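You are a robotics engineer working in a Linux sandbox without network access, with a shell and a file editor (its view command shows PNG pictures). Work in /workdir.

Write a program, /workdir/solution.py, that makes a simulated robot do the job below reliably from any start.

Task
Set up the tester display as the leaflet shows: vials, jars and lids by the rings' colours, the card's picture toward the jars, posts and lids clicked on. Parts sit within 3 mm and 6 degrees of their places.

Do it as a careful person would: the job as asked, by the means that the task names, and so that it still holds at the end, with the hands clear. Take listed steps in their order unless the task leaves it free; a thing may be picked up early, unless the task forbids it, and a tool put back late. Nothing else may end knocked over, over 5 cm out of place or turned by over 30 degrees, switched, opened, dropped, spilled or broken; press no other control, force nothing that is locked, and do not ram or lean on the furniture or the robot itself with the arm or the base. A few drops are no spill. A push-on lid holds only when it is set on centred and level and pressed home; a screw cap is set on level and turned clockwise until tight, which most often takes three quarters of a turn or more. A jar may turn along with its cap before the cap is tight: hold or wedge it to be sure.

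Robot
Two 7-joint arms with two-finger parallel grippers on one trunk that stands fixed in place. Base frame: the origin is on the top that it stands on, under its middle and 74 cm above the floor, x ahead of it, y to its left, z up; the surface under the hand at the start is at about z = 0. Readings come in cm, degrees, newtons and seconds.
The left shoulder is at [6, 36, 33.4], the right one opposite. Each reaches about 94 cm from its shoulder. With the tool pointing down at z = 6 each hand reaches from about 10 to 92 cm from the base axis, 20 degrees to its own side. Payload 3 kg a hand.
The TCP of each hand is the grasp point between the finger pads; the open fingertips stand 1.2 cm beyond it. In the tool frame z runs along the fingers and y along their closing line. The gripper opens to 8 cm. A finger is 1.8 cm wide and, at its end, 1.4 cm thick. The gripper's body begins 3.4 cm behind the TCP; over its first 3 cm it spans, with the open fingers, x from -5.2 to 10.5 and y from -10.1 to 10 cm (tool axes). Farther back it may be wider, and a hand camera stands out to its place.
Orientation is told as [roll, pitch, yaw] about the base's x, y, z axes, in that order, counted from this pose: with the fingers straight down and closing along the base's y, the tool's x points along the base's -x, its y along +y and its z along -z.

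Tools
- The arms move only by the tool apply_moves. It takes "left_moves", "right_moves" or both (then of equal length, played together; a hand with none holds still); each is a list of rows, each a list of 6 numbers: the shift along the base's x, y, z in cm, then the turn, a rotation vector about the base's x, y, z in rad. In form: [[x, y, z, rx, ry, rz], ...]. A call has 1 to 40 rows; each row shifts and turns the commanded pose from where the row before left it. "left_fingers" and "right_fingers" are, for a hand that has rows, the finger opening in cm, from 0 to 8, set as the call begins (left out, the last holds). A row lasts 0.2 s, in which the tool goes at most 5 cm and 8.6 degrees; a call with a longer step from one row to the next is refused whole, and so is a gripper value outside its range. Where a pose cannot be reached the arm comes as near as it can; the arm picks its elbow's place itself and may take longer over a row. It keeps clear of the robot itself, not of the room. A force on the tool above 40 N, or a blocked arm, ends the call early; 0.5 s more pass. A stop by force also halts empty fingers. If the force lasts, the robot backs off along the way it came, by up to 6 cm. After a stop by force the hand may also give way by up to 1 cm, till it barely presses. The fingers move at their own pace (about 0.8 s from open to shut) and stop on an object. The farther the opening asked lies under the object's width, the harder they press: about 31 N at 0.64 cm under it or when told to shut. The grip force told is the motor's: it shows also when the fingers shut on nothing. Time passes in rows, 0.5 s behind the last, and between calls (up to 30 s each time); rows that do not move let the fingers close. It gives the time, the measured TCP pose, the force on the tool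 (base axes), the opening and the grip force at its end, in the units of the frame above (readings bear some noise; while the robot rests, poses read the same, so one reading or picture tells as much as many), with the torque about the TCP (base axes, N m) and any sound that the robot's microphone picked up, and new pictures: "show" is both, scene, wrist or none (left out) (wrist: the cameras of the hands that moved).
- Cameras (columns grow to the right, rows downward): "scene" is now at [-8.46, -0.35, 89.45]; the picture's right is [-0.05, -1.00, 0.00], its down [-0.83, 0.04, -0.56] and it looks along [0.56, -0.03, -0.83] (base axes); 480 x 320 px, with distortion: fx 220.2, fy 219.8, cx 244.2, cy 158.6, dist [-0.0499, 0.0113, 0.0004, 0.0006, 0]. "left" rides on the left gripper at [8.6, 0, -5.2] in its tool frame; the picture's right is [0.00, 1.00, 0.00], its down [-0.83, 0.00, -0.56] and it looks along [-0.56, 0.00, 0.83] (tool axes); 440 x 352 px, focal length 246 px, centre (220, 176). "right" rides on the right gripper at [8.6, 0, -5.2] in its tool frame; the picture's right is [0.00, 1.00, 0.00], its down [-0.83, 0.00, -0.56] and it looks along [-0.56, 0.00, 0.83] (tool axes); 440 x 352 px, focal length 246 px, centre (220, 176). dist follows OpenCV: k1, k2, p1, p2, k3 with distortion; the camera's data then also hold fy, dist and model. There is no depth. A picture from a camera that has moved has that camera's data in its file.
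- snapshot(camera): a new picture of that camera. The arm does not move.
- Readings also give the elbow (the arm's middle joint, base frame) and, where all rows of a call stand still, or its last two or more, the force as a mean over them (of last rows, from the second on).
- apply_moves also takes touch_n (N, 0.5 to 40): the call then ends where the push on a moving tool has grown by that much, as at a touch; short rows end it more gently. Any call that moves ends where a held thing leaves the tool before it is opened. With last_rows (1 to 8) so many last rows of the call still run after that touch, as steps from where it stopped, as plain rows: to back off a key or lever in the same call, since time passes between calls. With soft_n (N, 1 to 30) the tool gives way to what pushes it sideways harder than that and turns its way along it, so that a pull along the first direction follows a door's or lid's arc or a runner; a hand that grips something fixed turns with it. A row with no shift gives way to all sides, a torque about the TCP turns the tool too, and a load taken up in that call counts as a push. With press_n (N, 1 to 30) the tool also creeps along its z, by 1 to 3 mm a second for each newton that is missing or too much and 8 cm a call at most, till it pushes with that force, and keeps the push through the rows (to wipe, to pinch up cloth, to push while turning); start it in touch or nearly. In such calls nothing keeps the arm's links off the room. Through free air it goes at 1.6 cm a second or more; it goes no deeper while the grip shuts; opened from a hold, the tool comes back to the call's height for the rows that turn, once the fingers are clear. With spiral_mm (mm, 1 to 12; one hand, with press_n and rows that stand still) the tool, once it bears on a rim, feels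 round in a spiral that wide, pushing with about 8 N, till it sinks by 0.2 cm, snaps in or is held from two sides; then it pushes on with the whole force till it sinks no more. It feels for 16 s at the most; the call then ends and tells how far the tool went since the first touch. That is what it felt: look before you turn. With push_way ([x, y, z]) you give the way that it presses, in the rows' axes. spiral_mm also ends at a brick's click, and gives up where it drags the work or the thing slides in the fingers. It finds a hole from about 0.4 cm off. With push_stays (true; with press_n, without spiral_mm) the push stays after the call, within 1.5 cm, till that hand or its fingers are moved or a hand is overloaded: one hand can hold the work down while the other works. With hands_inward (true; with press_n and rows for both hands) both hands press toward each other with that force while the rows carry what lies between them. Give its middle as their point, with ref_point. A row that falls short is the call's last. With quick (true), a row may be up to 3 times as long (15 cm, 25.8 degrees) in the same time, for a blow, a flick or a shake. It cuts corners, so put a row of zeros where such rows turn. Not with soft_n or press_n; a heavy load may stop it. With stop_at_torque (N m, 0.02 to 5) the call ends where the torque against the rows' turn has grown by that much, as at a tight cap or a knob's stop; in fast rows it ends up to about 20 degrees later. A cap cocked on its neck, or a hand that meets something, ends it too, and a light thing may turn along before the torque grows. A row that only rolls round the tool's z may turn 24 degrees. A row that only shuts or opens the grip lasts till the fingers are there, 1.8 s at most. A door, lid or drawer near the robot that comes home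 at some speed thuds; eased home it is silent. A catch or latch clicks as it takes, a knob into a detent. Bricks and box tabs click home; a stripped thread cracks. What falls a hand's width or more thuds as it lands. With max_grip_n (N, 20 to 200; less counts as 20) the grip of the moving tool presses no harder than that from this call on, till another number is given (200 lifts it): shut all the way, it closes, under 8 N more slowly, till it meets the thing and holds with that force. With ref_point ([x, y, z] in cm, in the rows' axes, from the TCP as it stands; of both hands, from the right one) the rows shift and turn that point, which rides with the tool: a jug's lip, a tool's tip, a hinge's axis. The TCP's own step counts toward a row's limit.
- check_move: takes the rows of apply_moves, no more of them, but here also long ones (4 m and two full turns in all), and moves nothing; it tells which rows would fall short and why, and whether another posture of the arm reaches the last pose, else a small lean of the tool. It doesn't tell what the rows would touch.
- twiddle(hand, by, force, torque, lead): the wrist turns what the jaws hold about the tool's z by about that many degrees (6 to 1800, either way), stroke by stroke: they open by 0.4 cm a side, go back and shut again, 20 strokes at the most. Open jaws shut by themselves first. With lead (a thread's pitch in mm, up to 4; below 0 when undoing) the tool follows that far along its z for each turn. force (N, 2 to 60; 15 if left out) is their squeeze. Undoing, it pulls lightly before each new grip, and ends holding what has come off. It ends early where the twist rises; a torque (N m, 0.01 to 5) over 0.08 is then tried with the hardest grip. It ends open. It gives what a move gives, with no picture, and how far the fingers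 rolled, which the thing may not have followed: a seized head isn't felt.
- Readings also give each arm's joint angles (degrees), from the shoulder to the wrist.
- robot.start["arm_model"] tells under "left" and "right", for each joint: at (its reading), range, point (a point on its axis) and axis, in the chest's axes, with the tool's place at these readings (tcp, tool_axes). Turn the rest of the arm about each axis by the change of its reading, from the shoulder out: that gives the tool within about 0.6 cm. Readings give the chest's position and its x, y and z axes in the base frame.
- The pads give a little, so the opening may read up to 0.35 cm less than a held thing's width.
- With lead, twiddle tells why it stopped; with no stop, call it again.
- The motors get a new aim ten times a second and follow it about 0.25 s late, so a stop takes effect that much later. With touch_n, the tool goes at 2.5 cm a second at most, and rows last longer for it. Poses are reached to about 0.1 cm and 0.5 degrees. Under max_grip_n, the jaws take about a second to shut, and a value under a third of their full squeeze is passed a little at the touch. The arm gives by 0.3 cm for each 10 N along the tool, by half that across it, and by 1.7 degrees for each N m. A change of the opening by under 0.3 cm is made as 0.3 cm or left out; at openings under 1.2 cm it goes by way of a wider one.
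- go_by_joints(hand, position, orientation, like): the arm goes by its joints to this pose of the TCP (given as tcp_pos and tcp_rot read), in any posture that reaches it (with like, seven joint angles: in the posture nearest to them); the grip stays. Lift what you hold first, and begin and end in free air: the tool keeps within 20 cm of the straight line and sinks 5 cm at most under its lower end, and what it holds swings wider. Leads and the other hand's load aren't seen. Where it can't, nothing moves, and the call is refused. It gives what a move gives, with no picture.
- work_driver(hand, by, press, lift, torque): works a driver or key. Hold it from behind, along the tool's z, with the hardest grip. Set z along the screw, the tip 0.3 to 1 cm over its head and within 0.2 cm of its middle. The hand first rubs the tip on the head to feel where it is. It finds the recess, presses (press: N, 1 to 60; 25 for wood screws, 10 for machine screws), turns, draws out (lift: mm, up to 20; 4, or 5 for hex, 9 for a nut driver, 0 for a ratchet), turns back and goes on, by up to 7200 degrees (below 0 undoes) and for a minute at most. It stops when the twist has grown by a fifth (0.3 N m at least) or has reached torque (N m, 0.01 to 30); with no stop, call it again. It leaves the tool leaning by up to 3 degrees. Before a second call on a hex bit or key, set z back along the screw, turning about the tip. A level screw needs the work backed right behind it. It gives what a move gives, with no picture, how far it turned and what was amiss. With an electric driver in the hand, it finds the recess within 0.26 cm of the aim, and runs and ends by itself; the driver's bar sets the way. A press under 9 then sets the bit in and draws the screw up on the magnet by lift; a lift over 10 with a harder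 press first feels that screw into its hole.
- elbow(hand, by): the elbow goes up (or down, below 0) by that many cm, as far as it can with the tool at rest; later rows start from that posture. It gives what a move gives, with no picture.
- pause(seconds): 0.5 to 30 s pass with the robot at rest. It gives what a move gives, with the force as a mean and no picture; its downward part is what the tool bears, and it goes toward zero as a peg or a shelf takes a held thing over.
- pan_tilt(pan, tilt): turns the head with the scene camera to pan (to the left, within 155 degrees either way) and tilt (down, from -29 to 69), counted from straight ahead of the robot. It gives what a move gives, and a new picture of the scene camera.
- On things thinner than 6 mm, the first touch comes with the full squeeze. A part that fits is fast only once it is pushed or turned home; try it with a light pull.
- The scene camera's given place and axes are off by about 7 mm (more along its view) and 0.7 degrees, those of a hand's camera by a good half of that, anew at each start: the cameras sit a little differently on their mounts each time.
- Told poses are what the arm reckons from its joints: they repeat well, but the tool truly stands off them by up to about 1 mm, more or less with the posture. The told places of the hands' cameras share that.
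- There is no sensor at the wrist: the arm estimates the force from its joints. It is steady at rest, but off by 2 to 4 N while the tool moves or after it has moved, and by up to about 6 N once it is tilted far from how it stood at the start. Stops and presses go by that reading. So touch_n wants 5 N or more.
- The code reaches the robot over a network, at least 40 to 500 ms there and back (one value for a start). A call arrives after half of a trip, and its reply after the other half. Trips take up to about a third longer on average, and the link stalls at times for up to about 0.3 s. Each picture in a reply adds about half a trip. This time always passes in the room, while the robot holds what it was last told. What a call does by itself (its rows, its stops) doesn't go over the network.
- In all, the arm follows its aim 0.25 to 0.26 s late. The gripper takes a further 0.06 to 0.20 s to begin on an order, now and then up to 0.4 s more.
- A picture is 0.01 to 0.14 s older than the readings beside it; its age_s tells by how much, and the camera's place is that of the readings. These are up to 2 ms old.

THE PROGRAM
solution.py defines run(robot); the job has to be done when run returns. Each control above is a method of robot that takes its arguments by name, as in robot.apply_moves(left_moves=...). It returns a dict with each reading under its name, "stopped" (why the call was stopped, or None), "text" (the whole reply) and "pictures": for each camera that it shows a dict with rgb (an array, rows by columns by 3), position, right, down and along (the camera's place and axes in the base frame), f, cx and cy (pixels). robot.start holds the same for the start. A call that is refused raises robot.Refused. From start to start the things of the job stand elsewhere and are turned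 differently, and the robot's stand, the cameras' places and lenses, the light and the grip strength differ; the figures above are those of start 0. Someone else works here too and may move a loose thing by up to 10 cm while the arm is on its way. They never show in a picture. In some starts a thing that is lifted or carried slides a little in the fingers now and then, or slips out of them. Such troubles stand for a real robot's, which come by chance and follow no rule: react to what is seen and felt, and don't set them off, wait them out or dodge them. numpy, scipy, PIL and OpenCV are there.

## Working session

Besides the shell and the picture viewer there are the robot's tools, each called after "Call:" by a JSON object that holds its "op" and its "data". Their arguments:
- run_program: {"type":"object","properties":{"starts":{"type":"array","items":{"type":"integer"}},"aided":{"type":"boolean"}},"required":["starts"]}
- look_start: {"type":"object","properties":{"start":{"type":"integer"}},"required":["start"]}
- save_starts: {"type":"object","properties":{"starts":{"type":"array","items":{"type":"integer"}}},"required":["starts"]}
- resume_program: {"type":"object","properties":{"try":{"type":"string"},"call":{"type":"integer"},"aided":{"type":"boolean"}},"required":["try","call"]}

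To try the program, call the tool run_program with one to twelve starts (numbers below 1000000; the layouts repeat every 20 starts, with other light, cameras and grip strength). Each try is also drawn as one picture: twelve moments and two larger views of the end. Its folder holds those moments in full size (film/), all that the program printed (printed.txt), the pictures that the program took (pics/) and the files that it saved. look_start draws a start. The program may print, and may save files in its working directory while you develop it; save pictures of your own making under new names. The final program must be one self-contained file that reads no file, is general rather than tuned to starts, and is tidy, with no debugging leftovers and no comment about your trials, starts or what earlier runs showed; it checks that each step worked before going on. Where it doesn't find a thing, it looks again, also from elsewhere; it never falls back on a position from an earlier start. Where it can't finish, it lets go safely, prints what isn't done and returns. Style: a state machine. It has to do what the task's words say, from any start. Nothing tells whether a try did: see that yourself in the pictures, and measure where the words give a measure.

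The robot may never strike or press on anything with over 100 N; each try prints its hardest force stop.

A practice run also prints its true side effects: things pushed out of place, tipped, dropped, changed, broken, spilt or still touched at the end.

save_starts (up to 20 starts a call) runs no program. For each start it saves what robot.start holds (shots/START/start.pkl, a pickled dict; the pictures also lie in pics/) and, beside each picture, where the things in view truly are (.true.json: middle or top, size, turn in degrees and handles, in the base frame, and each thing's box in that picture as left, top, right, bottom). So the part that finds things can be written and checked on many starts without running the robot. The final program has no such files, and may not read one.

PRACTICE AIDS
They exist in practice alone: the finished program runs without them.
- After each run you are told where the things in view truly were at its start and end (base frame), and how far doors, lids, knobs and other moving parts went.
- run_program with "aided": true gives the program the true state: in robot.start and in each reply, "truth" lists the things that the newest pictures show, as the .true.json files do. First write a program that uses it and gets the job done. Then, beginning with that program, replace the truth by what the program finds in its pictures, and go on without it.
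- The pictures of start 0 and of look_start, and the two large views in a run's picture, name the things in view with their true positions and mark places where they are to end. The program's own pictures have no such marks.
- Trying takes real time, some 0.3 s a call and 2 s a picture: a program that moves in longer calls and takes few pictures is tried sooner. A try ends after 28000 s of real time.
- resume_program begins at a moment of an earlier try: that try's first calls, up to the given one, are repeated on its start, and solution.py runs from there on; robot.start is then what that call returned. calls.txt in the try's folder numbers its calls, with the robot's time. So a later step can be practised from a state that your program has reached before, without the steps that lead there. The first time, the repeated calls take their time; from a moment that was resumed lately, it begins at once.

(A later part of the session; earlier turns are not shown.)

Call:
{"op": "run_program", "data": {"starts": [52,53,54,55,56,59,98,60,61,62]}}

```text
start 52: the program ran to its end; ended at 482 s after 221 calls; force stops 0; side effects: none; picture: runs/029_start52/film.png
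truly, at the start (base frame, cm): display plinth middle [51.7, -0.9, 1.3], turned 151.0 degrees; display riser middle [48.3, -32.4, 2.6], turned -107.0 degrees; header card middle [35.8, -33.1, 4.8], turned 90.0 degrees; pink serum vial middle [66.0, -26.5, 3.2], turned 172.0 degrees; pink cream jar middle [61.3, 18.3, 2.2], turned -124.0 degrees; teal serum vial middle [60.5, -38.7, 3.8], turned 93.0 degrees; teal cream jar middle [59.0, 27.7, 2.2], turned 90.0 degrees; orange serum vial middle [57.5, -24.5, 3.8], turned 90.0 degrees; orange cream jar middle [50.6, 17.0, 2.2], turned -1.0 degrees; purple serum vial middle [62.4, -33.6, 3.8], turned -101.0 degrees; purple cream jar middle [52.0, 27.7, 2.2], turned 90.0 degrees; card post middle [41.0, 35.5, 4.6], turned 90.0 degrees; card post middle [52.0, 35.5, 4.6], turned 90.0 degrees; pink jar lid middle [38.0, 27.7, 1.3], turned 90.0 degrees; teal jar lid middle [37.4, 19.5, 1.3], turned 63.0 degrees; orange jar lid middle [45.0, 27.7, 1.3], turned 90.0 degrees
truly, at the end (base frame, cm): display plinth middle [51.7, -1.0, 1.3], turned 151.0 degrees; display riser middle [49.9, -3.6, 4.1], turned -29.0 degrees; header card middle [35.8, -33.1, 4.8], turned 90.0 degrees; pink serum vial middle [66.0, -26.5, 3.2], turned 172.0 degrees; pink cream jar middle [61.3, 18.3, 2.2], turned -124.0 degrees; teal serum vial middle [60.5, -38.7, 3.8], turned 93.0 degrees; teal cream jar middle [59.0, 27.7, 2.2], turned 90.0 degrees; orange serum vial middle [57.5, -24.5, 3.8], turned 90.0 degrees; orange cream jar middle [50.6, 17.0, 2.2], turned -1.0 degrees; purple serum vial middle [62.4, -33.6, 3.8], turned -101.0 degrees; purple cream jar middle [52.0, 27.7, 2.2], turned 90.0 degrees; card post middle [42.1, -3.8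, 5.4], turned 152.0 degrees; card post middle [54.4, -10.5, 5.4], turned -29.0 degrees; pink jar lid middle [38.0, 27.7, 1.3], turned 90.0 degrees; teal jar lid middle [37.4, 19.5, 1.3], turned 63.0 degrees; orange jar lid middle [45.0, 27.7, 1.3], turned 90.0 degrees
post: set
post: set
align (riser): the display is not seen where it stood
align (riser): the right hand does not reach its goal
draw_back (riser): the right hand does not reach its goal
draw_back (riser): the right hand does not reach its goal
draw_back (riser): the right hand does not reach its goal
draw_back (riser): the right hand does not reach its goal
find_stopover (riser): no grip is free and in reach
find_stopover (riser): no grip is free and in reach
find_stopover (riser): no grip is free and in reach
find_stopover (riser): no grip is free and in reach
Not done: riser, card, pink vial, teal vial, orange vial, purple vial, pink jar, teal jar, orange jar, purple jar, pink lid, teal lid, orange lid, purple lid
calls 221 pics 50 sim 482s real 625s

start 53: the program ran to its end; ended at 1292 s after 554 calls; force stops 0; side effects: none; picture: runs/029_start53/film.png
truly, at the start (base frame, cm): display plinth middle [57.3, 1.3, 1.3], turned 11.0 degrees; display riser middle [47.5, -28.0, 2.6], turned 108.0 degrees; header card middle [36.2, -32.5, 4.8], turned 90.0 degrees; pink serum vial middle [67.9, -29.2, 3.2], turned 75.0 degrees; pink cream jar middle [59.0, 20.5, 2.2], turned 90.0 degrees; teal serum vial middle [56.2, -48.5, 1.1], turned 2.0 degrees; teal cream jar middle [66.8, 16.7, 1.6], turned 86.0 degrees; orange serum vial middle [56.0, -22.1, 3.8], turned -75.0 degrees; orange cream jar middle [52.0, 20.5, 2.2], turned 90.0 degrees; purple serum vial middle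 [61.2, -35.8, 3.8], turned 7.0 degrees; purple cream jar middle [52.0, 27.7, 2.2], turned 90.0 degrees; card post middle [41.0, 35.5, 4.6], turned 90.0 degrees; card post middle [52.0, 35.5, 4.6], turned 90.0 degrees; pink jar lid middle [38.0, 27.7, 1.3], turned 90.0 degrees; teal jar lid middle [38.0, 20.5, 1.3], turned 90.0 degrees; orange jar lid middle [45.0, 27.7, 1.3], turned 90.0 degrees
truly, at the end (base frame, cm): display plinth middle [57.2, 1.4, 1.3], turned 11.0 degrees; display riser middle [56.9, 2.7, 3.4], turned 11.0 degrees; header card middle [55.9, 8.3, 11.8], turned 11.0 degrees; pink serum vial middle [48.4, 0.9, 7.4], turned -152.0 degrees; pink cream jar middle [49.8, -5.7, 3.0], turned 45.0 degrees; teal serum vial middle [54.0, 2.1, 7.4], turned 119.0 degrees; teal cream jar middle [55.3, -4.6, 3.0], turned -3.0 degrees; orange serum vial middle [59.8, 3.2, 7.4], turned -60.0 degrees; orange cream jar middle [61.1, -3.4, 3.0], turned 61.0 degrees; purple serum vial middle [65.4, 4.3, 7.4], turned 44.0 degrees; purple cream jar middle [66.8, -2.3, 3.0], turned 75.0 degrees; card post middle [62.7, 9.7, 5.4], turned 11.0 degrees; card post middle [49.0, 7.0, 5.4], turned 12.0 degrees; pink jar lid middle [49.8, -5.7, 4.5], turned 60.0 degrees; teal jar lid middle [55.3, -4.6, 4.5], turned 60.0 degrees; orange jar lid middle [61.1, -3.4, 4.5], turned 60.0 degrees
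post: set
post: set
riser: set
card: set
teal vial: set
purple vial: set
carry (pink vial): the right hand was stopped: stopped in row 3 (right hand): the held thing left the tool; the commanded pose is now the measured one
orange vial: set
pink vial: set
orange jar: set
purple jar: set
pink jar: set
approach (teal jar): no grip is free and in reach
approach (teal jar): no grip is free and in reach
teal jar: set
approach (purple lid): it is not where it was
teal lid: set
carry (purple lid): the left hand was stopped: stopped in row 1 (left hand): the held thing left the tool; the commanded pose is now the measured one
purple lid: set
orange lid: set
pink lid: set
The display is set up.
calls 554 pics 127 sim 1292s real 1622s

start 54: the program ran to its end; ended at 939 s after 482 calls; force stops 0; side effects: none; picture: runs/029_start54/film.png
truly, at the start (base frame, cm): display plinth middle [52.1, -2.0, 1.3], turned 82.0 degrees; display riser middle [46.3, -31.9, 2.6], turned 91.0 degrees; header card middle [36.0, -32.0, 4.8], turned 91.0 degrees; pink serum vial middle [56.6, -30.1, 3.8], turned 68.0 degrees; pink cream jar middle [67.9, 20.3, 1.6], turned 155.0 degrees; teal serum vial middle [40.6, -38.0, 3.8], turned -48.0 degrees; teal cream jar middle [67.3, 28.1, 1.6], turned -132.0 degrees; orange serum vial middle [57.7, -23.4, 3.8], turned 91.0 degrees; orange cream jar middle [52.0, 20.5, 2.2], turned 90.0 degrees; purple serum vial middle [57.8, -34.6, 3.8], turned 91.0 degrees; purple cream jar middle [53.1, 27.3, 2.2], turned -28.0 degrees; card post middle [41.0, 35.5, 4.6], turned 90.0 degrees; card post middle [52.0, 35.5, 4.6], turned 90.0 degrees; pink jar lid middle [38.0, 27.7, 1.3], turned 90.0 degrees; teal jar lid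 middle [38.0, 20.5, 1.3], turned 90.0 degrees; orange jar lid middle [45.0, 27.7, 1.3], turned 90.0 degrees
truly, at the end (base frame, cm): display plinth middle [52.0, -2.0, 1.3], turned 82.0 degrees; display riser middle [50.6, -1.8, 3.4], turned 82.0 degrees; header card middle [45.0, -1.1, 11.8], turned 82.0 degrees; teal serum vial middle [50.3, -4.8, 7.4], turned -43.0 degrees; teal cream jar middle [57.0, -5.6, 3.0], turned -149.0 degrees; orange serum vial middle [51.1, 1.0, 7.4], turned 135.0 degrees; orange cream jar middle [57.8, 0.0, 3.0], turned 75.0 degrees; purple serum vial middle [51.9, 6.8, 7.4], turned 136.0 degrees; purple cream jar middle [58.6, 5.9, 3.0], turned -43.0 degrees; card post middle [45.9, 5.9, 5.4], turned 82.0 degrees; card post middle [44.0, -7.9, 5.4], turned -98.0 degrees; pink jar lid middle [56.2, -11.4, 4.5], turned 45.0 degrees; teal jar lid middle [57.0, -5.6, 4.5], turned 91.0 degrees; orange jar lid middle [57.8, 0.0, 4.5], turned 75.0 degrees; purple jar lid middle [58.6, 5.9, 4.5], turned -160.0 degrees; printed yellow t-shirt middle [32.9, -56.3, 3.2], its own corners (two of the hem, then the upper outer ends) [[32.5, -48.4, 0.1], [33.3, -55.6, 0.1], [23.1, -61.2, 0.1], [40.6, -50.8, 0.1]], the middle of its top edge [30.7, -64.7, 0.5], 20% lying open
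carry (post): the left hand was stopped: stopped in row 10 (left hand): the held thing left the tool; the commanded pose is now the measured one
post: set
post: set
riser: set
card: set
purple vial: set
orange vial: set
pink vial: set
teal vial: set
purple jar: set
orange jar: set
pink jar: set
teal jar: set
orange lid: set
pink lid: set
teal lid: set
purple lid: set
The display is set up.
calls 482 pics 112 sim 939s real 1227s

start 55: the program ran to its end; ended at 842 s after 474 calls; force stops 0; side effects: none; picture: runs/029_start55/film.png
truly, at the start (base frame, cm): display plinth middle [53.3, 8.8, 1.3], turned 157.0 degrees; display riser middle [65.4, -24.8, 2.4], turned 98.0 degrees; header card middle [36.8, -20.6, 4.8], turned 89.0 degrees; pink serum vial middle [58.6, -18.2, 3.8], turned 89.0 degrees; pink cream jar middle [67.8, 38.7, 1.6], turned 130.0 degrees; teal serum vial middle [55.4, -30.4, 3.8], turned 141.0 degrees; teal cream jar middle [59.0, 37.7, 2.2], turned 90.0 degrees; orange serum vial middle [58.8, -12.6, 3.8], turned 89.0 degrees; orange cream jar middle [56.3, 29.3, 2.2], turned -1.0 degrees; purple serum vial middle [58.5, -23.8, 3.8], turned 89.0 degrees; purple cream jar middle [52.0, 37.7, 2.2], turned 90.0 degrees; card post middle [41.0, 45.5, 4.6], turned 90.0 degrees; card post middle [52.0, 45.5, 4.6], turned 90.0 degrees; pink jar lid middle [38.0, 37.7, 1.3], turned 90.0 degrees; teal jar lid middle [38.0, 30.5, 1.3], turned 90.0 degrees; orange jar lid middle [45.0, 37.7, 1.3], turned 90.0 degrees
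truly, at the end (base frame, cm): display plinth middle [53.2, 8.8, 1.3], turned 157.0 degrees; display riser middle [52.7, 7.5, 3.4], turned 157.0 degrees; header card middle [50.7, 2.2, 11.8], turned 157.0 degrees; pink serum vial middle [60.8, 4.2, 7.4], turned 104.0 degrees; pink cream jar middle [63.4, 10.5, 3.0], turned 100.0 degrees; teal serum vial middle [55.4, 6.3, 7.4], turned -174.0 degrees; teal cream jar middle [57.9, 12.8, 3.0], turned 55.0 degrees; orange serum vial middle [50.1, 8.6, 7.4], turned 179.0 degrees; orange cream jar middle [52.7, 15.1, 3.0], turned -10.0 degrees; purple serum vial middle [44.7, 10.8, 7.4], turned 164.0 degrees; purple cream jar middle [47.3, 17.2, 3.0], turned 70.0 degrees; card post middle [44.0, 5.0, 5.4], turned 157.0 degrees; card post middle [56.9, -0.4, 5.4], turned 158.0 degrees; pink jar lid middle [63.4, 10.5, 4.5], turned 135.0 degrees; teal jar lid middle [57.9, 12.8, 4.5], turned 75.0 degrees; orange jar lid middle [52.7, 15.1, 4.5], turned 75.0 degrees
post: set
post: set
riser: set
card: set
pink vial: set
purple vial: set
orange vial: set
teal vial: set
purple jar: set
carry (teal jar): the left hand was stopped: stopped in row 1 (left hand): the held thing left the tool; the commanded pose is now the measured one
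teal jar: set
pink jar: set
orange jar: set
purple lid: set
teal lid: set
orange lid: set
pink lid: set
The display is set up.
calls 474 pics 111 sim 842s real 1081s

start 56: the program ran to its end; ended at 947 s after 444 calls; force stops 0; side effects: none; picture: runs/029_start56/film.png
truly, at the start (base frame, cm): display plinth middle [51.3, -2.7, 1.3], turned 171.0 degrees; display riser middle [66.5, -33.7, 2.3], turned 97.0 degrees; header card middle [36.2, -32.5, 4.8], turned 90.0 degrees; pink serum vial middle [56.3, -31.5, 3.8], turned 82.0 degrees; pink cream jar middle [67.5, 23.9, 1.6], turned 57.0 degrees; teal serum vial middle [48.5, -36.9, 3.8], turned 176.0 degrees; teal cream jar middle [59.0, 25.9, 2.2], turned 91.0 degrees; orange serum vial middle [55.0, -27.1, 3.8], turned 113.0 degrees; orange cream jar middle [52.1, 18.6, 2.2], turned 91.0 degrees; purple serum vial middle [58.0, -35.3, 3.8], turned 90.0 degrees; purple cream jar middle [52.0, 25.8, 2.2], turned 91.0 degrees; card post middle [40.9, 33.4, 4.6], turned 91.0 degrees; card post middle [51.9, 33.6, 4.6], turned 91.0 degrees; pink jar lid middle [38.0, 25.6, 1.3], turned 91.0 degrees; teal jar lid middle [38.1, 18.4, 1.3], turned 91.0 degrees; orange jar lid middle [45.0, 25.7, 1.3], turned 91.0 degrees
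truly, at the end (base frame, cm): display plinth middle [51.0, -2.8, 1.3], turned 170.0 degrees; display riser middle [50.7, -4.2, 3.4], turned -10.0 degrees; header card middle [49.7, -9.7, 11.8], turned 170.0 degrees; pink serum vial middle [59.1, -5.7, 7.4], turned 173.0 degrees; pink cream jar middle [60.5, 1.1, 3.0], turned 42.0 degrees; teal serum vial middle [53.5, -4.7, 7.4], turned -154.0 degrees; teal cream jar middle [54.8, 2.0, 3.0], turned 75.0 degrees; orange serum vial middle [47.8, -3.6, 7.4], turned 112.0 degrees; orange cream jar middle [49.1, 3.1, 3.0], turned 78.0 degrees; purple serum vial middle [42.1, -2.6, 7.4], turned 150.0 degrees; purple cream jar middle [43.4, 4.1, 3.0], turned 46.0 degrees; card post middle [42.8, -8.6, 5.4], turned 170.0 degrees; card post middle [56.6, -11.0, 5.4], turned -10.0 degrees; pink jar lid middle [60.5, 1.1, 4.5], turned 61.0 degrees; teal jar lid middle [54.8, 2.0, 4.5], turned -179.0 degrees; orange jar lid middle [49.1, 3.1, 4.5], turned 137.0 degrees
post: set
post: set
riser: set
card: set
orange vial: set
pink vial: set
purple vial: set
teal vial: set
purple jar: set
teal jar: set
orange jar: set
pink jar: set
purple lid: set
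orange lid: set
pink lid: set
teal lid: set
The display is set up.
calls 444 pics 106 sim 946s real 1191s

start 59: the program ran to its end; ended at 862 s after 447 calls; force stops 0; side effects: none; picture: runs/029_start59/film.png
truly, at the start (base frame, cm): display plinth middle [53.3, -7.2, 1.3], turned 154.0 degrees; display riser middle [47.1, -33.7, 2.6], turned 104.0 degrees; header card middle [36.2, -37.5, 4.8], turned 90.0 degrees; pink serum vial middle [61.1, -34.6, 3.8], turned -166.0 degrees; pink cream jar middle [68.8, 17.3, 1.6], turned 66.0 degrees; teal serum vial middle [66.8, -50.2, 1.1], turned -95.0 degrees; teal cream jar middle [61.1, 22.9, 2.2], turned -18.0 degrees; orange serum vial middle [62.4, -30.1, 3.8], turned -5.0 degrees; orange cream jar middle [52.0, 15.5, 2.2], turned 90.0 degrees; purple serum vial middle [60.1, -42.0, 3.8], turned 133.0 degrees; purple cream jar middle [52.0, 22.7, 2.2], turned 90.0 degrees; card post middle [41.0, 30.5, 4.6], turned 90.0 degrees; card post middle [52.0, 30.5, 4.6], turned 90.0 degrees; pink jar lid middle [38.0, 22.7, 1.3], turned 90.0 degrees; teal jar lid middle [38.0, 15.5, 1.3], turned 90.0 degrees; orange jar lid middle [45.0, 22.7, 1.3], turned 90.0 degrees
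truly, at the end (base frame, cm): display plinth middle [53.4, -7.2, 1.3], turned 154.0 degrees; display riser middle [52.8, -8.4, 3.4], turned -26.0 degrees; header card middle [50.2, -13.5, 11.8], turned 154.0 degrees; pink serum vial middle [60.7, -12.2, 7.4], turned -76.0 degrees; pink cream jar middle [63.6, -6.0, 3.0], turned 49.0 degrees; teal serum vial middle [55.5, -9.7, 7.4], turned -158.0 degrees; teal cream jar middle [58.3, -3.5, 3.0], turned -38.0 degrees; orange serum vial middle [50.2, -7.1, 7.4], turned 40.0 degrees; orange cream jar middle [53.1, -0.9, 3.0], turned 73.0 degrees; purple serum vial middle [45.0, -4.6, 7.4], turned -167.0 degrees; purple cream jar middle [47.9, 1.5, 3.0], turned 75.0 degrees; card post middle [56.6, -16.6, 5.4], turned 154.0 degrees; card post middle [44.0, -10.5, 5.4], turned -25.0 degrees; pink jar lid middle [63.6, -6.0, 4.5], turned 60.0 degrees; teal jar lid middle [58.3, -3.5, 4.5], turned 120.0 degrees; orange jar lid middle [53.1, -0.9, 4.5], turned 75.0 degrees
post: set
post: set
riser: set
card: set
teal vial: set
pink vial: set
purple vial: set
orange vial: set
purple jar: set
teal jar: set
pink jar: set
orange jar: set
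purple lid: set
teal lid: set
pink lid: set
orange lid: set
The display is set up.
calls 447 pics 107 sim 862s real 1127s

start 98: the program ran to its end; ended at 759 s after 443 calls; force stops 0; side effects: none; picture: runs/029_start98/film.png
truly, at the start (base frame, cm): display plinth middle [47.1, 5.9, 1.3], turned -48.0 degrees; display riser middle [58.6, -18.2, 2.6], turned 111.0 degrees; header card middle [55.7, -32.7, 4.8], turned 135.0 degrees; pink serum vial middle [70.0, -14.6, 3.8], turned 102.0 degrees; pink cream jar middle [34.8, 23.2, 2.2], turned 122.0 degrees; teal serum vial middle [83.1, -19.6, 3.2], turned 59.0 degrees; teal cream jar middle [33.8, 34.6, 1.6], turned -66.0 degrees; orange serum vial middle [64.8, -10.3, 3.8], turned 155.0 degrees; orange cream jar middle [29.3, 15.9, 2.2], turned 135.0 degrees; purple serum vial middle [81.0, -14.7, 3.2], turned 34.0 degrees; purple cream jar middle [22.4, 20.7, 2.2], turned 40.0 degrees; card post middle [11.0, 18.7, 4.6], turned 135.0 degrees; card post middle [18.7, 26.5, 4.6], turned 135.0 degrees; pink jar lid middle [14.4, 11.1, 1.3], turned 135.0 degrees; teal jar lid middle [19.4, 6.0, 1.3], turned 135.0 degrees; orange jar lid middle [19.3, 16.1, 1.3], turned 135.0 degrees
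truly, at the end (base frame, cm): display plinth middle [47.1, 5.9, 1.3], turned -47.0 degrees; display riser middle [48.1, 6.8, 3.4], turned 133.0 degrees; header card middle [52.5, 10.6, 11.8], turned -47.0 degrees; pink serum vial middle [42.2, 13.2, 7.4], turned 134.0 degrees; pink cream jar middle [37.3, 8.7, 3.0], turned 93.0 degrees; teal serum vial middle [46.1, 8.9, 7.4], turned 93.0 degrees; teal cream jar middle [41.2, 4.3, 3.0], turned -77.0 degrees; orange serum vial middle [50.0, 4.7, 7.4], turned 171.0 degrees; orange cream jar middle [45.0, 0.1, 3.0], turned 119.0 degrees; purple serum vial middle [53.9, 0.4, 7.4], turned 94.0 degrees; card post middle [57.1, 5.6, 5.4], turned 133.0 degrees; card post middle [47.6, 15.9, 5.4], turned 133.0 degrees; pink jar lid middle [37.3, 8.7, 4.5], turned 121.0 degrees; teal jar lid middle [41.2, 4.3, 4.5], turned 120.0 degrees; orange jar lid middle [45.0, 0.1, 4.5], turned 108.0 degrees; purple jar lid middle [49.0, -4.2, 4.5], turned 12.0 degrees
post: set
post: set
riser: set
card: set
orange vial: set
pink vial: set
purple vial: set
teal vial: set
purple jar: set
orange jar: set
pink jar: set
teal jar: set
purple lid: set
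teal lid: set
orange lid: set
pink lid: set
The display is set up.
calls 443 pics 103 sim 759s real 1082s

start 60: the program ran to its end; ended at 871 s after 479 calls; force stops 0; side effects: none; picture: runs/029_start60/film.png
truly, at the start (base frame, cm): display plinth middle [55.2, -2.2, 1.3], turned -70.0 degrees; display riser middle [48.0, -27.7, 2.6], turned 134.0 degrees; header card middle [36.2, -32.5, 4.8], turned 90.0 degrees; pink serum vial middle [67.5, -27.8, 3.2], turned 174.0 degrees; pink cream jar middle [68.4, 22.5, 1.6], turned -172.0 degrees; teal serum vial middle [58.1, -44.6, 3.8], turned -179.0 degrees; teal cream jar middle [61.7, 28.4, 2.2], turned -111.0 degrees; orange serum vial middle [67.3, -22.2, 1.1], turned 96.0 degrees; orange cream jar middle [52.0, 20.5, 2.2], turned 90.0 degrees; purple serum vial middle [67.0, -34.3, 3.2], turned -44.0 degrees; purple cream jar middle [52.0, 27.7, 2.2], turned 90.0 degrees; card post middle [41.0, 35.5, 4.6], turned 90.0 degrees; card post middle [52.0, 35.5, 4.6], turned 90.0 degrees; pink jar lid middle [38.0, 27.7, 1.3], turned 90.0 degrees; teal jar lid middle [38.0, 20.5, 1.3], turned 90.0 degrees; orange jar lid middle [45.0, 27.7, 1.3], turned 90.0 degrees
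truly, at the end (base frame, cm): display plinth middle [55.1, -2.2, 1.3], turned -70.0 degrees; display riser middle [56.4, -1.8, 3.4], turned 110.0 degrees; header card middle [61.8, 0.3, 11.8], turned -70.0 degrees; pink serum vial middle [53.4, 6.4, 7.4], turned -157.0 degrees; pink cream jar middle [47.1, 4.2, 3.0], turned 158.0 degrees; teal serum vial middle [55.4, 0.9, 7.4], turned -134.0 degrees; teal cream jar middle [49.0, -1.3, 3.0], turned -137.0 degrees; orange serum vial middle [57.4, -4.5, 7.4], turned 107.0 degrees; orange cream jar middle [51.0, -6.9, 3.0], turned 90.0 degrees; purple serum vial middle [59.4, -10.0, 7.4], turned -14.0 degrees; purple cream jar middle [53.0, -12.2, 3.0], turned 60.0 degrees; card post middle [64.2, -6.3, 5.4], turned 110.0 degrees; card post middle [59.4, 6.8, 5.4], turned 110.0 degrees; pink jar lid middle [47.1, 4.2, 4.5], turned 61.0 degrees; teal jar lid middle [49.0, -1.3, 4.5], turned 76.0 degrees; orange jar lid middle [51.0, -6.9, 4.5], turned 75.0 degrees
post: set
post: set
riser: set
card: set
carry (orange vial): the right hand does not reach its goal
approach (orange vial): no grip is free and in reach
teal vial: set
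pink vial: set
orange vial: set
purple vial: set
purple jar: set
teal jar: set
pink jar: set
orange jar: set
purple lid: set
teal lid: set
pink lid: set
orange lid: set
The display is set up.
calls 479 pics 111 sim 871s real 1121s

start 61: the program ran to its end; ended at 864 s after 453 calls; force stops 0; side effects: none; picture: runs/029_start61/film.png
truly, at the start (base frame, cm): display plinth middle [53.6, -4.3, 1.3], turned 157.0 degrees; display riser middle [47.6, -29.9, 2.6], turned 122.0 degrees; header card middle [36.2, -32.5, 4.8], turned 90.0 degrees; pink serum vial middle [58.0, -29.7, 3.8], turned 90.0 degrees; pink cream jar middle [59.0, 20.5, 2.2], turned 90.0 degrees; teal serum vial middle [66.0, -40.9, 3.2], turned -92.0 degrees; teal cream jar middle [67.0, 18.6, 1.6], turned 165.0 degrees; orange serum vial middle [66.5, -23.7, 3.2], turned 60.0 degrees; orange cream jar middle [52.0, 20.5, 2.2], turned 90.0 degrees; purple serum vial middle [67.0, -35.9, 3.2], turned 108.0 degrees; purple cream jar middle [52.0, 27.7, 2.2], turned 90.0 degrees; card post middle [41.0, 35.5, 4.6], turned 90.0 degrees; card post middle [52.0, 35.5, 4.6], turned 90.0 degrees; pink jar lid middle [38.0, 27.7, 1.3], turned 90.0 degrees; teal jar lid middle [38.0, 20.5, 1.3], turned 90.0 degrees; orange jar lid middle [44.0, 25.9, 1.3], turned -104.0 degrees
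truly, at the end (base frame, cm): display plinth middle [53.4, -4.2, 1.3], turned 157.0 degrees; display riser middle [52.9, -5.4, 3.4], turned 157.0 degrees; header card middle [50.6, -10.7, 11.8], turned 157.0 degrees; pink serum vial middle [60.9, -8.8, 7.4], turned 105.0 degrees; pink cream jar middle [63.5, -2.5, 3.0], turned 90.0 degrees; teal serum vial middle [55.6, -6.6, 7.4], turned -31.0 degrees; teal cream jar middle [58.1, -0.2, 3.0], turned 150.0 degrees; orange serum vial middle [50.3, -4.3, 7.4], turned 105.0 degrees; orange cream jar middle [52.9, 2.0, 3.0], turned 76.0 degrees; purple serum vial middle [44.9, -2.0, 7.4], turned -117.0 degrees; purple cream jar middle [47.5, 4.2, 3.0], turned 66.0 degrees; card post middle [57.1, -13.4, 5.4], turned 157.0 degrees; card post middle [44.2, -8.0, 5.4], turned 157.0 degrees; pink jar lid middle [63.5, -2.5, 4.5], turned 90.0 degrees; teal jar lid middle [58.1, -0.2, 4.5], turned 61.0 degrees; orange jar lid middle [52.9, 2.0, 4.5], turned -119.0 degrees
post: set
post: set
riser: set
card: set
pink vial: set
purple vial: set
orange vial: set
teal vial: set
purple jar: set
orange jar: set
pink jar: set
teal jar: set
purple lid: set
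teal lid: set
pink lid: set
orange lid: set
The display is set up.
calls 453 pics 108 sim 864s real 1096s

start 62: the program ran to its end; ended at 770 s after 456 calls; force stops 0; side effects: none; picture: runs/029_start62/film.png
truly, at the start (base frame, cm): display plinth middle [51.3, 3.3, 1.3], turned -107.0 degrees; display riser middle [46.5, -27.5, 2.6], turned 90.0 degrees; header card middle [36.2, -27.5, 4.8], turned 90.0 degrees; pink serum vial middle [59.1, -27.3, 3.8], turned 7.0 degrees; pink cream jar middle [67.6, 32.8, 1.6], turned 168.0 degrees; teal serum vial middle [66.7, -33.4, 1.1], turned -91.0 degrees; teal cream jar middle [59.0, 32.7, 2.2], turned 90.0 degrees; orange serum vial middle [67.6, -17.1, 3.2], turned 137.0 degrees; orange cream jar middle [52.0, 25.5, 2.2], turned 90.0 degrees; purple serum vial middle [65.4, -26.3, 3.2], turned 68.0 degrees; purple cream jar middle [52.0, 32.7, 2.2], turned 90.0 degrees; card post middle [41.0, 40.5, 4.6], turned 90.0 degrees; card post middle [52.0, 40.5, 4.6], turned 90.0 degrees; pink jar lid middle [38.0, 32.7, 1.3], turned 90.0 degrees; teal jar lid middle [38.0, 25.5, 1.3], turned 90.0 degrees; orange jar lid middle [45.0, 32.7, 1.3], turned 90.0 degrees
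truly, at the end (base frame, cm): display plinth middle [51.3, 3.3, 1.3], turned -107.0 degrees; display riser middle [52.7, 3.0, 3.4], turned 73.0 degrees; header card middle [58.1, 1.1, 11.8], turned -107.0 degrees; pink serum vial middle [55.2, 11.3, 7.4], turned 36.0 degrees; pink cream jar middle [48.6, 13.3, 3.0], turned 138.0 degrees; teal serum vial middle [53.5, 5.7, 7.4], turned -163.0 degrees; teal cream jar middle [47.0, 7.7, 3.0], turned 62.0 degrees; orange serum vial middle [51.8, 0.2, 7.4], turned 152.0 degrees; orange cream jar middle [45.3, 2.1, 3.0], turned 59.0 degrees; purple serum vial middle [50.1, -5.3, 7.4], turned 109.0 degrees; purple cream jar middle [43.6, -3.4, 3.0], turned 62.0 degrees; card post middle [56.1, -5.5, 5.4], turned 73.0 degrees; card post middle [60.2, 7.9, 5.4], turned 73.0 degrees; pink jar lid middle [48.6, 13.3, 4.5], turned 75.0 degrees; teal jar lid middle [47.0, 7.7, 4.5], turned -45.0 degrees; orange jar lid middle [45.3, 2.1, 4.5], turned 60.0 degrees
post: set
post: set
riser: set
card: set
teal vial: set
pink vial: set
purple vial: set
orange vial: set
orange jar: set
purple jar: set
pink jar: set
teal jar: set
purple lid: set
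pink lid: set
orange lid: set
teal lid: set
The display is set up.
calls 456 pics 109 sim 770s real 1030s
```

```bash
cd /workdir/runs && sed -n '/== size_up riser/,$p' 029_start52/log.txt | cut -c1-250 | grep -v "END\|^.*match .* \(vial\|jar\|lid\|card\)" | head -130
```

```text
[112   219s r 294] == size_up riser 
[113   222s r 296]     apply r 5  [42.12, -3.84, 34.04] [-0.1, 0.2, 151.5] F [-0.9, 0.0, -0.1] g 4.4 J [33, -11, 8, 130, 2, 61, -111] ez 65.99  
[114   226s r 299]     go_by r 0  [48.29, -32.58, 34.01] [0.1, 14.9, -16.6] F [-1.3, 2.1, 0.1] g 4.4 J [3, -13, 0, 130, 5, 77, 18] ez 66.12  
[115   227s r 300]     apply r 4 {'right_fingers': 8.0} [48.32, -32.55, 21.72] [0.1, 15.0, -16.5] F [0.1, 0.6, 2.6] g 8.01 J [3, -4, 0, 139, 6, 59, 16] ez 65.5  
[116   227s r 301]     pic 27 right
[116   227s r 301]   find 27 riser q0.88 v1.00 (48.24,-32.50,0.68) y73.4 t0.6
[116   227s r 301] == approach riser 
[116   227s r 301]   plan riser (48.24,-32.50,0.68) y73.4 t0.6 ('right', (2.8, 4.4, 0.0, 0.0, 0.0, 0.0, 0.0), 73, -29, np.float64(0.9)) 0.0s
[117   230s r 303]     apply r 4  [48.31, -32.54, 34.05] [0.1, 14.8, -16.5] F [0.2, 0.6, -1.1] g 8.01 J [3, -13, 0, 130, 5, 77, 17] ez 66.11  
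[118   232s r 305]     go_by r 0  [48.26, -32.5, 34.01] [0.0, -0.2, 73.7] F [-0.8, -1.5, -0.5] g 8.01 J [6, -22, -1, 140, 0, 61, -69] ez 65.82  
[119   234s r 307]     apply r 5 {'right_fingers': 8.0} [48.24, -32.54, 14.65] [0.1, -0.2, 73.6] F [-1.1, 0.1, 1.9] g 8.01 J [6, -1, -2, 152, 0, 29, -69] ez 65.11  
[120   234s r 307]     pic 28 right
[120   234s r 308]   match 28 riser q0.77 v0.90 (48.23,-32.55,0.66) y73.4 t0.0 d [-0.01 -0.04 -0.02]
[120   234s r 308]   find 28 riser q0.77 v0.90 (48.23,-32.55,0.66) y73.4 t0.0
[120   234s r 308]   plan riser (48.23,-32.53,0.66) y73.4 t0.2 ('right', (2.8, 4.4, 0.0, 0.0, 0.0, 0.0, 0.0), 73, -29, np.float64(0.9)) 0.0s
[121   237s r 310]     apply r 6 {'right_fingers': 5.7} [48.28, -32.52, 6.91] [0.0, -0.2, 73.6] F [-0.6, 0.2, 0.7] g 5.71 J [6, 13, -1, 151, 1, 16, -70] ez 62.28  
[122   237s r 311]     pic 29 right
[122   237s r 311]   match 29 riser q0.73 v0.87 (48.26,-32.53,0.69) y73.4 t0.0 d [0.03 0.   0.02]
[122   237s r 312]   find 29 riser q0.73 v0.87 (48.26,-32.53,0.69) y73.4 t0.0
[122   237s r 312] == grasp riser 
[123   241s r 314]     apply r 7 {'touch_n': 9} [48.26, -32.47, 3.56] [0.0, -0.2, 73.6] F [-0.7, 0.3, 1.3] g 5.71 J [5, 20, 0, 150, 2, 11, -70] ez 60.4  
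[124   242s r 316]     apply r 1 {'right_fingers': 0.0} [48.22, -32.48, 3.52] [0.0, -0.1, 73.6] F [-2.0, -0.1, 1.8] g 4.37 J [5, 20, 0, 150, 2, 11, -70] ez 60.39  
[125   244s r 318]     apply r 4  [48.21, -32.48, 6.49] [0.1, -0.1, 73.6] F [-0.3, 0.5, -1.0] g 4.37 J [6, 14, 0, 151, 1, 15, -70] ez 62.1  
[125   244s r 318] == carry riser 
[126   246s r 320]     apply r 4  [48.19, -32.54, 18.02] [0.1, -0.1, 73.6] F [0.1, 1.1, -2.0] g 4.37 J [5, -6, -1, 151, 0, 35, -69] ez 65.72  
[127   249s r 324]     apply r 13  [50.97, -2.31, 18.02] [0.1, -0.1, -28.5] F [-1.3, -1.1, -0.7] g 4.37 J [25, 14, 12, 124, -5, 41, 68] ez 61.99  
[127   249s r 324] == align riser 
[128   249s r 325]     pic 30 right
[128   249s r 332]   match 30 plinth q0.00 v0.00 (51.67,-1.08,0.00) y151.4 t0.0 d [ 0.    0.   -0.01]
[129   254s r 337]     apply r 2  [50.96, -2.39, 22.01] [-0.3, -0.3, -28.4] F [-0.6, 1.2, -3.3] g 4.37 J [24, 10, 13, 123, -4, 47, 68] ez 63.0  
[130   254s r 338]     pic 31 right
[130   254s r 342]   match 31 plinth q0.00 v0.00 (51.67,-1.08,0.00) y151.4 t0.0 d [ 0.    0.   -0.01]
[131   260s r 347]     apply r 2  [50.95, -2.38, 25.99] [-0.3, -0.3, -28.4] F [-0.4, 0.8, -2.9] g 4.37 J [24, 7, 13, 121, -2, 52, 67] ez 63.79  
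[132   260s r 348]     pic 32 right
[132   260s r 354]   match 32 plinth q0.00 v0.00 (51.67,-1.08,0.00) y151.4 t0.0 d [ 0.    0.   -0.01]
[133   265s r 359]     apply r 2  [50.96, -2.4, 30.03] [-0.3, -0.3, -28.4] F [-0.6, 0.7, -1.1] g 4.37 J [24, 4, 13, 118, -2, 58, 66] ez 64.31  
[134   265s r 360]     pic 33 right
[134   265s r 364]   match 33 plinth q0.00 v0.00 (51.67,-1.08,0.00) y151.4 t0.0 d [ 0.    0.   -0.01]
[135   270s r 369]     apply r 1  [50.97, -2.35, 34.06] [-0.3, -0.3, -28.4] F [-1.1, 0.6, -2.4] g 4.37 J [24, 2, 13, 115, -1, 64, 66] ez 64.72  
[136   270s r 370]     pic 34 right
[136   270s r 373]   match 34 plinth q0.00 v0.00 (51.67,-1.08,0.00) y151.4 t0.0 d [ 0.    0.   -0.01]
[137   276s r 379]     apply r 2  [50.97, -2.38, 38.07] [-0.3, -0.3, -28.4] F [-1.8, -1.0, -3.1] g 4.37 J [24, 1, 13, 110, -1, 69, 66] ez 64.9  
[138   276s r 380]     pic 35 right
[138   276s r 384]   match 35 plinth q0.00 v0.00 (51.67,-1.08,0.00) y151.4 t0.0 d [ 0.    0.   -0.01]
[139   281s r 388]     apply r 2  [50.97, -2.38, 41.96] [-0.3, -0.3, -28.4] F [0.6, 0.5, -2.0] g 4.37 J [24, 0, 13, 106, 0, 75, 65] ez 65.0  
[140   281s r 389]     pic 36 right
[140   281s r 393]   match 36 plinth q0.00 v0.00 (51.67,-1.08,0.00) y151.4 t0.0 d [ 0.    0.   -0.01]
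[141   286s r 398]     apply r 2  [51.0, -2.36, 45.98] [-0.3, -0.3, -28.4] F [-1.3, -0.2, -3.3] g 4.37 J [24, 0, 13, 100, 0, 80, 65] ez 65.0  
[141   286s r 398] !! TROUBLE align riser the display is not seen where it stood
[141   286s r 398] == recover riser h41.73 off [-0.03 -0.06]
[142   287s r 399]     apply r 1  [50.99, -2.36, 46.02] [-0.3, -0.3, -28.4] F [-1.5, 0.0, -3.2] g 4.37 J [24, 0, 13, 100, 0, 80, 65] ez 65.0  
[142   287s r 399] == draw_back riser 
[143   288s r 401]     apply r 2  [50.99, -2.37, 47.5] [-0.3, -0.3, -28.4] F [-1.0, 0.2, -3.2] g 4.37 J [24, 0, 13, 97, 0, 83, 65] ez 65.0  
[144   288s r 401]     pic 37 right
[144   288s r 405]   match 37 plinth q0.00 v0.00 (51.67,-1.08,0.00) y151.4 t0.0 d [ 0.    0.   -0.01]
[144   288s r 405] == carry riser 
[145   298s r 417]     apply r 23  [50.98, -2.35, 47.48] [-0.1, 0.0, 151.3] F [-0.4, -0.6, -1.6] g 4.37 J [23, 0, 14, 98, 0, 82, -115] ez 65.01  
[145   298s r 417] == align riser 
[146   298s r 418]     pic 38 right
[146   298s r 423]   held riser q0.68 v0.49 meas [-0.07  0.09 -0.02  0.04 -0.19  0.1 ] sd [0.07 0.06 0.06 0.3  0.29 0.29] used [-0.05  0.04 -0.02  0.04 -0.11  0.05]
[146   298s r 423]   match 38 plinth q0.00 v0.00 (51.67,-1.08,0.00) y151.4 t0.0 d [ 0.    0.   -0.01]
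[147   303s r 428]     apply r 2  [50.93, -2.39, 51.53] [-0.1, 0.0, 151.2] F [-0.1, 0.6, -3.5] g 4.37 J [23, 1, 14, 90, 0, 89, -114] ez 64.89  
[148   303s r 429]     pic 39 right
[148   303s r 435]   held riser q0.68 v0.50 meas [-0.03  0.05  0.02 -0.06 -0.08 -0.03] sd [0.07 0.06 0.06 0.3  0.29 0.29] used [-0.01  0.01  0.01 -0.01 -0.03 -0.01]
[148   303s r 435]   match 39 plinth q0.00 v0.00 (51.67,-1.08,0.00) y151.4 t0.0 d [ 0.    0.   -0.01]
[149   309s r 441]     apply r 2  [50.95, -2.39, 55.46] [-0.1, 0.0, 151.2] F [0.3, 0.8, -2.5] g 4.37 J [23, 3, 14, 82, -1, 95, -114] ez 64.59  
[150   309s r 442]     pic 40 right
[150   309s r 447]   held riser q0.68 v0.50 meas [ 0.02  0.03 -0.   -0.08 -0.03 -0.02] sd [0.07 0.06 0.06 0.3  0.29 0.29] used [ 0.    0.01 -0.   -0.02 -0.01 -0.  ]
[150   309s r 447]   match 40 plinth q0.00 v0.00 (51.67,-1.08,0.00) y151.4 t0.0 d [ 0.    0.   -0.01]
[151   314s r 452]     apply r 2  [50.94, -2.39, 59.54] [-0.1, 0.1, 151.2] F [-0.1, 0.0, -3.1] g 4.37 J [24, 6, 15, 72, -2, 102, -113] ez 64.01  
[152   314s r 453]     pic 41 right
[152   314s r 457]   held riser q0.68 v0.49 meas [-0.01  0.06  0.05 -0.12 -0.11  0.  ] sd [0.07 0.06 0.06 0.3  0.29 0.29] used [-0.    0.01  0.01 -0.02 -0.02  0.  ]
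[152   314s r 457]   match 41 plinth q0.00 v0.00 (51.67,-1.08,0.00) y151.4 t0.0 d [ 0.    0.   -0.01]
[153   320s r 462]     apply r 2  [50.99, -2.38, 63.56] [-0.1, 0.0, 151.2] F [0.1, 1.6, -3.1] g 4.37 J [25, 12, 15, 57, -3, 111, -113] ez 62.6  
[154   320s r 463]     pic 42 right
[154   320s r 468]   held riser q0.67 v0.49 meas [-0.05  0.04  0.02 -0.09 -0.   -0.01] sd [0.07 0.06 0.06 0.3  0.29 0.29] used [-0.01  0.01  0.   -0.01 -0.   -0.  ]
[154   320s r 468]   match 42 plinth q0.00 v0.00 (51.67,-1.08,0.00) y151.4 t0.0 d [ 0.    0.   -0.01]
[155   325s r 473]     apply r 2  [50.96, -2.35, 66.81] [0.0, 0.0, 151.2] F [0.6, 0.2, -0.8] g 4.37 J [32, 29, 14, 22, -8, 129, -112] ez 57.1  
[155   325s r 473]       TEXT .2, 13.7, 22.4, -8.5, 128.8, -112.5] | right_elbow: [23.9, -22.39, 57.1] | right hand out of reach, approached as far as the arm can: row 2 (row 2: the arm is stretched; short by 0.7 cm and 0.0 degrees) | right joints al
[156   326s r 474]     apply r 1  [50.88, -2.37, 66.93] [-0.1, 0.0, 151.2] F [0.3, -0.3, -0.8] g 4.37 J [32, 29, 14, 23, -8, 128, -112] ez 57.18  
[156   326s r 474]       TEXT 2.0, 28.8, 13.7, 23.0, -8.4, 128.5, -112.4] | right_elbow: [23.8, -22.61, 57.18] | right hand out of reach, approached as far as the arm can: row 1 (row 1: the arm is stretched; short by 0.6 cm and 0.0 degrees) | right j
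[156   326s r 474] !! TROUBLE align riser the right hand does not reach its goal
[156   326s r 474] == recover riser h62.68 off [-0.17 -0.11]
[157   327s r 475]     apply r 1  [50.89, -2.36, 66.92] [-0.1, 0.0, 151.2] F [0.3, -0.2, -1.0] g 4.37 J [32, 29, 14, 23, -8, 128, -112] ez 57.18  
[157   327s r 475] == draw_back riser 
[158   328s r 476]     apply r 2  [50.79, -2.44, 67.02] [-0.1, 0.0, 151.2] F [0.2, 0.4, -1.8] g 4.37 J [32, 28, 14, 24, -8, 128, -112] ez 57.5  
[158   328s r 476]       TEXT 1.8, 28.2, 13.7, 23.8, -8.2, 128.3, -112.4] | right_elbow: [23.71, -22.71, 57.5] | right hand out of reach, approached as far as the arm can: row 1 (row 1: the arm is stretched; short by 0.6 cm and 0.0 degrees) | right j
[159   329s r 478]     apply r 2  [50.71, -2.42, 67.06] [-0.1, 0.0, 151.2] F [0.7, 0.2, -2.2] g 4.37 J [32, 28, 14, 24, -8, 128, -112] ez 57.48  
[159   329s r 478]       TEXT 8, 28.2, 13.8, 23.8, -8.2, 128.3, -112.3] | right_elbow: [23.61, -22.71, 57.48] | right hand out of reach, approached as far as the arm can: row 1 (row 1: the arm is stretched; short by 0.7 cm and 0.0 degrees) | right jo
[159   329s r 478] !! TROUBLE draw_back riser the right hand does not reach its goal
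[159   329s r 478] == recover riser h62.81 off [-0.34 -0.16]
[160   330s r 479]     apply r 1  [50.72, -2.43, 67.04] [-0.1, 0.0, 151.2] F [0.5, 0.1, -2.0] g 4.37 J [32, 28, 14, 24, -8, 128, -112] ez 57.48  
[160   330s r 479] == draw_back riser 
[161   331s r 480]     apply r 2  [50.64, -2.5, 67.11] [-0.1, 0.0, 151.2] F [-0.5, 1.9, -1.5] g 4.37 J [32, 28, 14, 23, -8, 129, -112] ez 57.41  
[161   331s r 480]       TEXT 1.9, 28.4, 13.8, 23.2, -8.3, 128.7, -112.4] | right_elbow: [23.7, -22.71, 57.41] | right hand out of reach, approached as far as the arm can: row 1 (row 1: the arm is stretched; short by 0.7 cm and 0.0 degrees) | right j
[162   332s r 481]     apply r 2  [50.68, -2.47, 67.15] [-0.1, 0.1, 151.2] F [-0.9, 1.8, -1.1] g 4.37 J [31, 27, 14, 26, -8, 127, -112] ez 58.01  
[162   332s r 481]       TEXT 3, 26.7, 13.8, 26.4, -7.8, 127.2, -112.3] | right_elbow: [23.19, -23.18, 58.01] | right hand out of reach, approached as far as the arm can: row 1 (row 1: the arm is stretched; short by 0.7 cm and 0.0 degrees) | right jo
[162   332s r 481] !! TROUBLE draw_back riser the right hand does not reach its goal
[162   332s r 481] == recover riser h62.90 off [-0.36 -0.22]
[163   333s r 482]     apply r 1  [50.68, -2.48, 67.16] [-0.2, 0.1, 151.2] F [-0.9, 1.8, -1.3] g 4.37 J [31, 27, 14, 26, -8, 127, -112] ez 58.01  
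[163   333s r 482] == draw_back riser 
[164   334s r 483]     apply r 2  [50.59, -2.48, 67.23] [-0.2, 0.1, 151.2] F [-0.9, 0.4, -2.2] g 4.37 J [32, 28, 14, 24, -8, 128, -112] ez 57.6  
[164   334s r 483]       TEXT 31.8, 27.7, 13.6, 24.2, -8.1, 128.2, -112.3] | right_elbow: [23.5, -22.8, 57.6] | right hand out of reach, approached as far as the arm can: row 1 (row 1: the arm is stretched; short by 0.7 cm and 0.0 degrees) | right jo
[165   335s r 484]     apply r 2  [50.6, -2.52, 67.27] [-0.2, 0.1, 151.2] F [-1.2, 0.3, -2.3] g 4.37 J [31, 26, 14, 26, -8, 127, -112] ez 58.1  
[165   335s r 484]       TEXT 1.4, 26.5, 13.5, 26.4, -7.6, 127.2, -112.3] | right_elbow: [23.21, -23.32, 58.1] | right hand out of reach, approached as far as the arm can: row 1 (row 1: the arm is stretched; short by 0.6 cm and 0.0 degrees) | right j
[165   335s r 484] !! TROUBLE draw_back riser the right hand does not reach its goal
[165   335s r 484] == recover riser h63.02 off [-0.44 -0.26]
[166   336s r 485]     apply r 1  [50.61, -2.53, 67.3] [-0.2, 0.1, 151.2] F [-1.0, 0.2, -2.4] g 4.37 J [31, 26, 14, 26, -8, 127, -112] ez 58.1  
[166   336s r 485] == draw_back riser 
[167   337s r 486]     apply r 2  [50.46, -2.57, 67.45] [-0.3, 0.1, 151.2] F [-1.2, -0.6, -0.5] g 4.37 J [32, 27, 13, 25, -8, 128, -112] ez 57.81  
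[167   337s r 486]       TEXT , 13.2, 24.6, -7.7, 128.2, -112.3] | right_elbow: [23.39, -23.01, 57.81] | right hand out of reach, approached as far as the arm can: row 1 (row 1: the arm is stretched; short by 0.7 cm and 0.0 degrees) | right joints al
[168   339s r 487]     apply r 2  [50.44, -2.59, 67.48] [-0.4, 0.5, 151.3] F [-0.4, 1.4, -0.9] g 4.37 J [33, 29, 12, 21, -8, 130, -113] ez 57.0  
[168   339s r 487]       TEXT , 11.9, 20.7, -7.9, 129.7, -112.8] | right_elbow: [23.89, -22.29, 57.0] | right hand out of reach, approached as far as the arm can: row 1 (row 1: the arm is stretched; short by 0.6 cm and 0.0 degrees) | right joints all
[168   339s r 487] !! TROUBLE draw_back riser the right hand does not reach its goal
[168   339s r 487] == recover riser h63.23 off [-0.58 -0.33]
[169   340s r 488]     apply r 1  [50.43, -2.58, 67.47] [-0.4, 0.5, 151.3] F [-0.4, 1.3, -1.4] g 4.37 J [33, 29, 12, 21, -8, 130, -113] ez 57.0  
[169   340s r 488] == draw_back riser 
[170   348s r 498]     apply r 40 {'touch_n': 7.0} [50.42, -2.6, 57.48] [-0.4, 0.5, 151.3] F [-1.4, 0.0, 0.4] g 4.37 J [26, 3, 12, 79, -1, 97, -114] ez 64.57  
[171   357s r 507]     apply r 40 {'touch_n': 7.0} [50.35, -2.6, 47.45] [-0.4, 0.5, 151.3] F [-0.7, 0.1, -0.9] g 4.37 J [25, -2, 12, 100, 0, 82, -114] ez 65.21  
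[172   366s r 516]     apply r 40 {'touch_n': 7.0} [50.41, -2.56, 37.41] [-0.4, 0.5, 151.3] F [-0.7, -0.4, -0.6] g 4.37 J [25, 0, 12, 113, 0, 67, -114] ez 65.09  
[173   375s r 525]     apply r 40 {'touch_n': 7.0} [50.42, -2.59, 27.44] [-0.4, 0.5, 151.3] F [-0.6, 0.9, -0.3] g 4.37 J [25, 5, 12, 122, -2, 53, -113] ez 64.2  
[174   384s r 534]     apply r 40 {'touch_n': 7.0} [50.41, -2.57, 17.43] [-0.4, 0.5, 151.3] F [-0.8, 0.5, 0.4] g 4.37 J [25, 14, 12, 126, -5, 40, -111] ez 62.09  
[175   392s r 544]     apply r 40 {'touch_n': 7.0} [50.37, -2.62, 7.43] [-0.4, 0.5, 151.3] F [-0.1, 0.1, 0.3] g 4.37 J [29, 26, 8, 126, -8, 28, -108] ez 58.1  
[176   395s r 548]     apply r 30 {'touch_n': 7.0} [50.44, -2.64, 5.53] [-0.5, 0.2, 151.3] F [-2.3, 1.1, -1.5] g 4.37 J [28, 29, 8, 125, -9, 26, -108] ez 57.11 STOP stopped in row 10 (right hand): the force on the tool changed by as much as was asked
[177   396s r 549]     apply r 1 {'right_fingers': 7.0} [50.45, -2.64, 5.55] [-0.5, 0.2, 151.3] F [-2.6, 1.8, 0.5] g 6.97 J [28, 29, 8, 125, -9, 26, -108] ez 57.11  
[178   398s r 550]     apply r 5  [50.31, -2.63, 13.73] [-0.3, 0.5, 151.3] F [-1.1, -0.4, -1.0] g 6.97 J [26, 18, 10, 127, -6, 35, -110] ez 60.91  
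[178   398s r 550] == choose_part riser 
[178   398s r 550]   plan riser (50.42,-2.68,2.71) y151.3 t0.5 ('right', (4.3, 2.94, -2.9, 90, 0.0, 0.0, 1.5), 61, 61, np.float64(2.14)) 0.1s
[178   398s r 550] == size_up riser 
[179   400s r 552]     apply r 6  [50.37, -2.66, 34.01] [-0.3, 0.5, 151.3] F [-0.9, 1.3, 0.5] g 6.97 J [24, 1, 13, 117, -1, 62, -114] ez 64.91  
```

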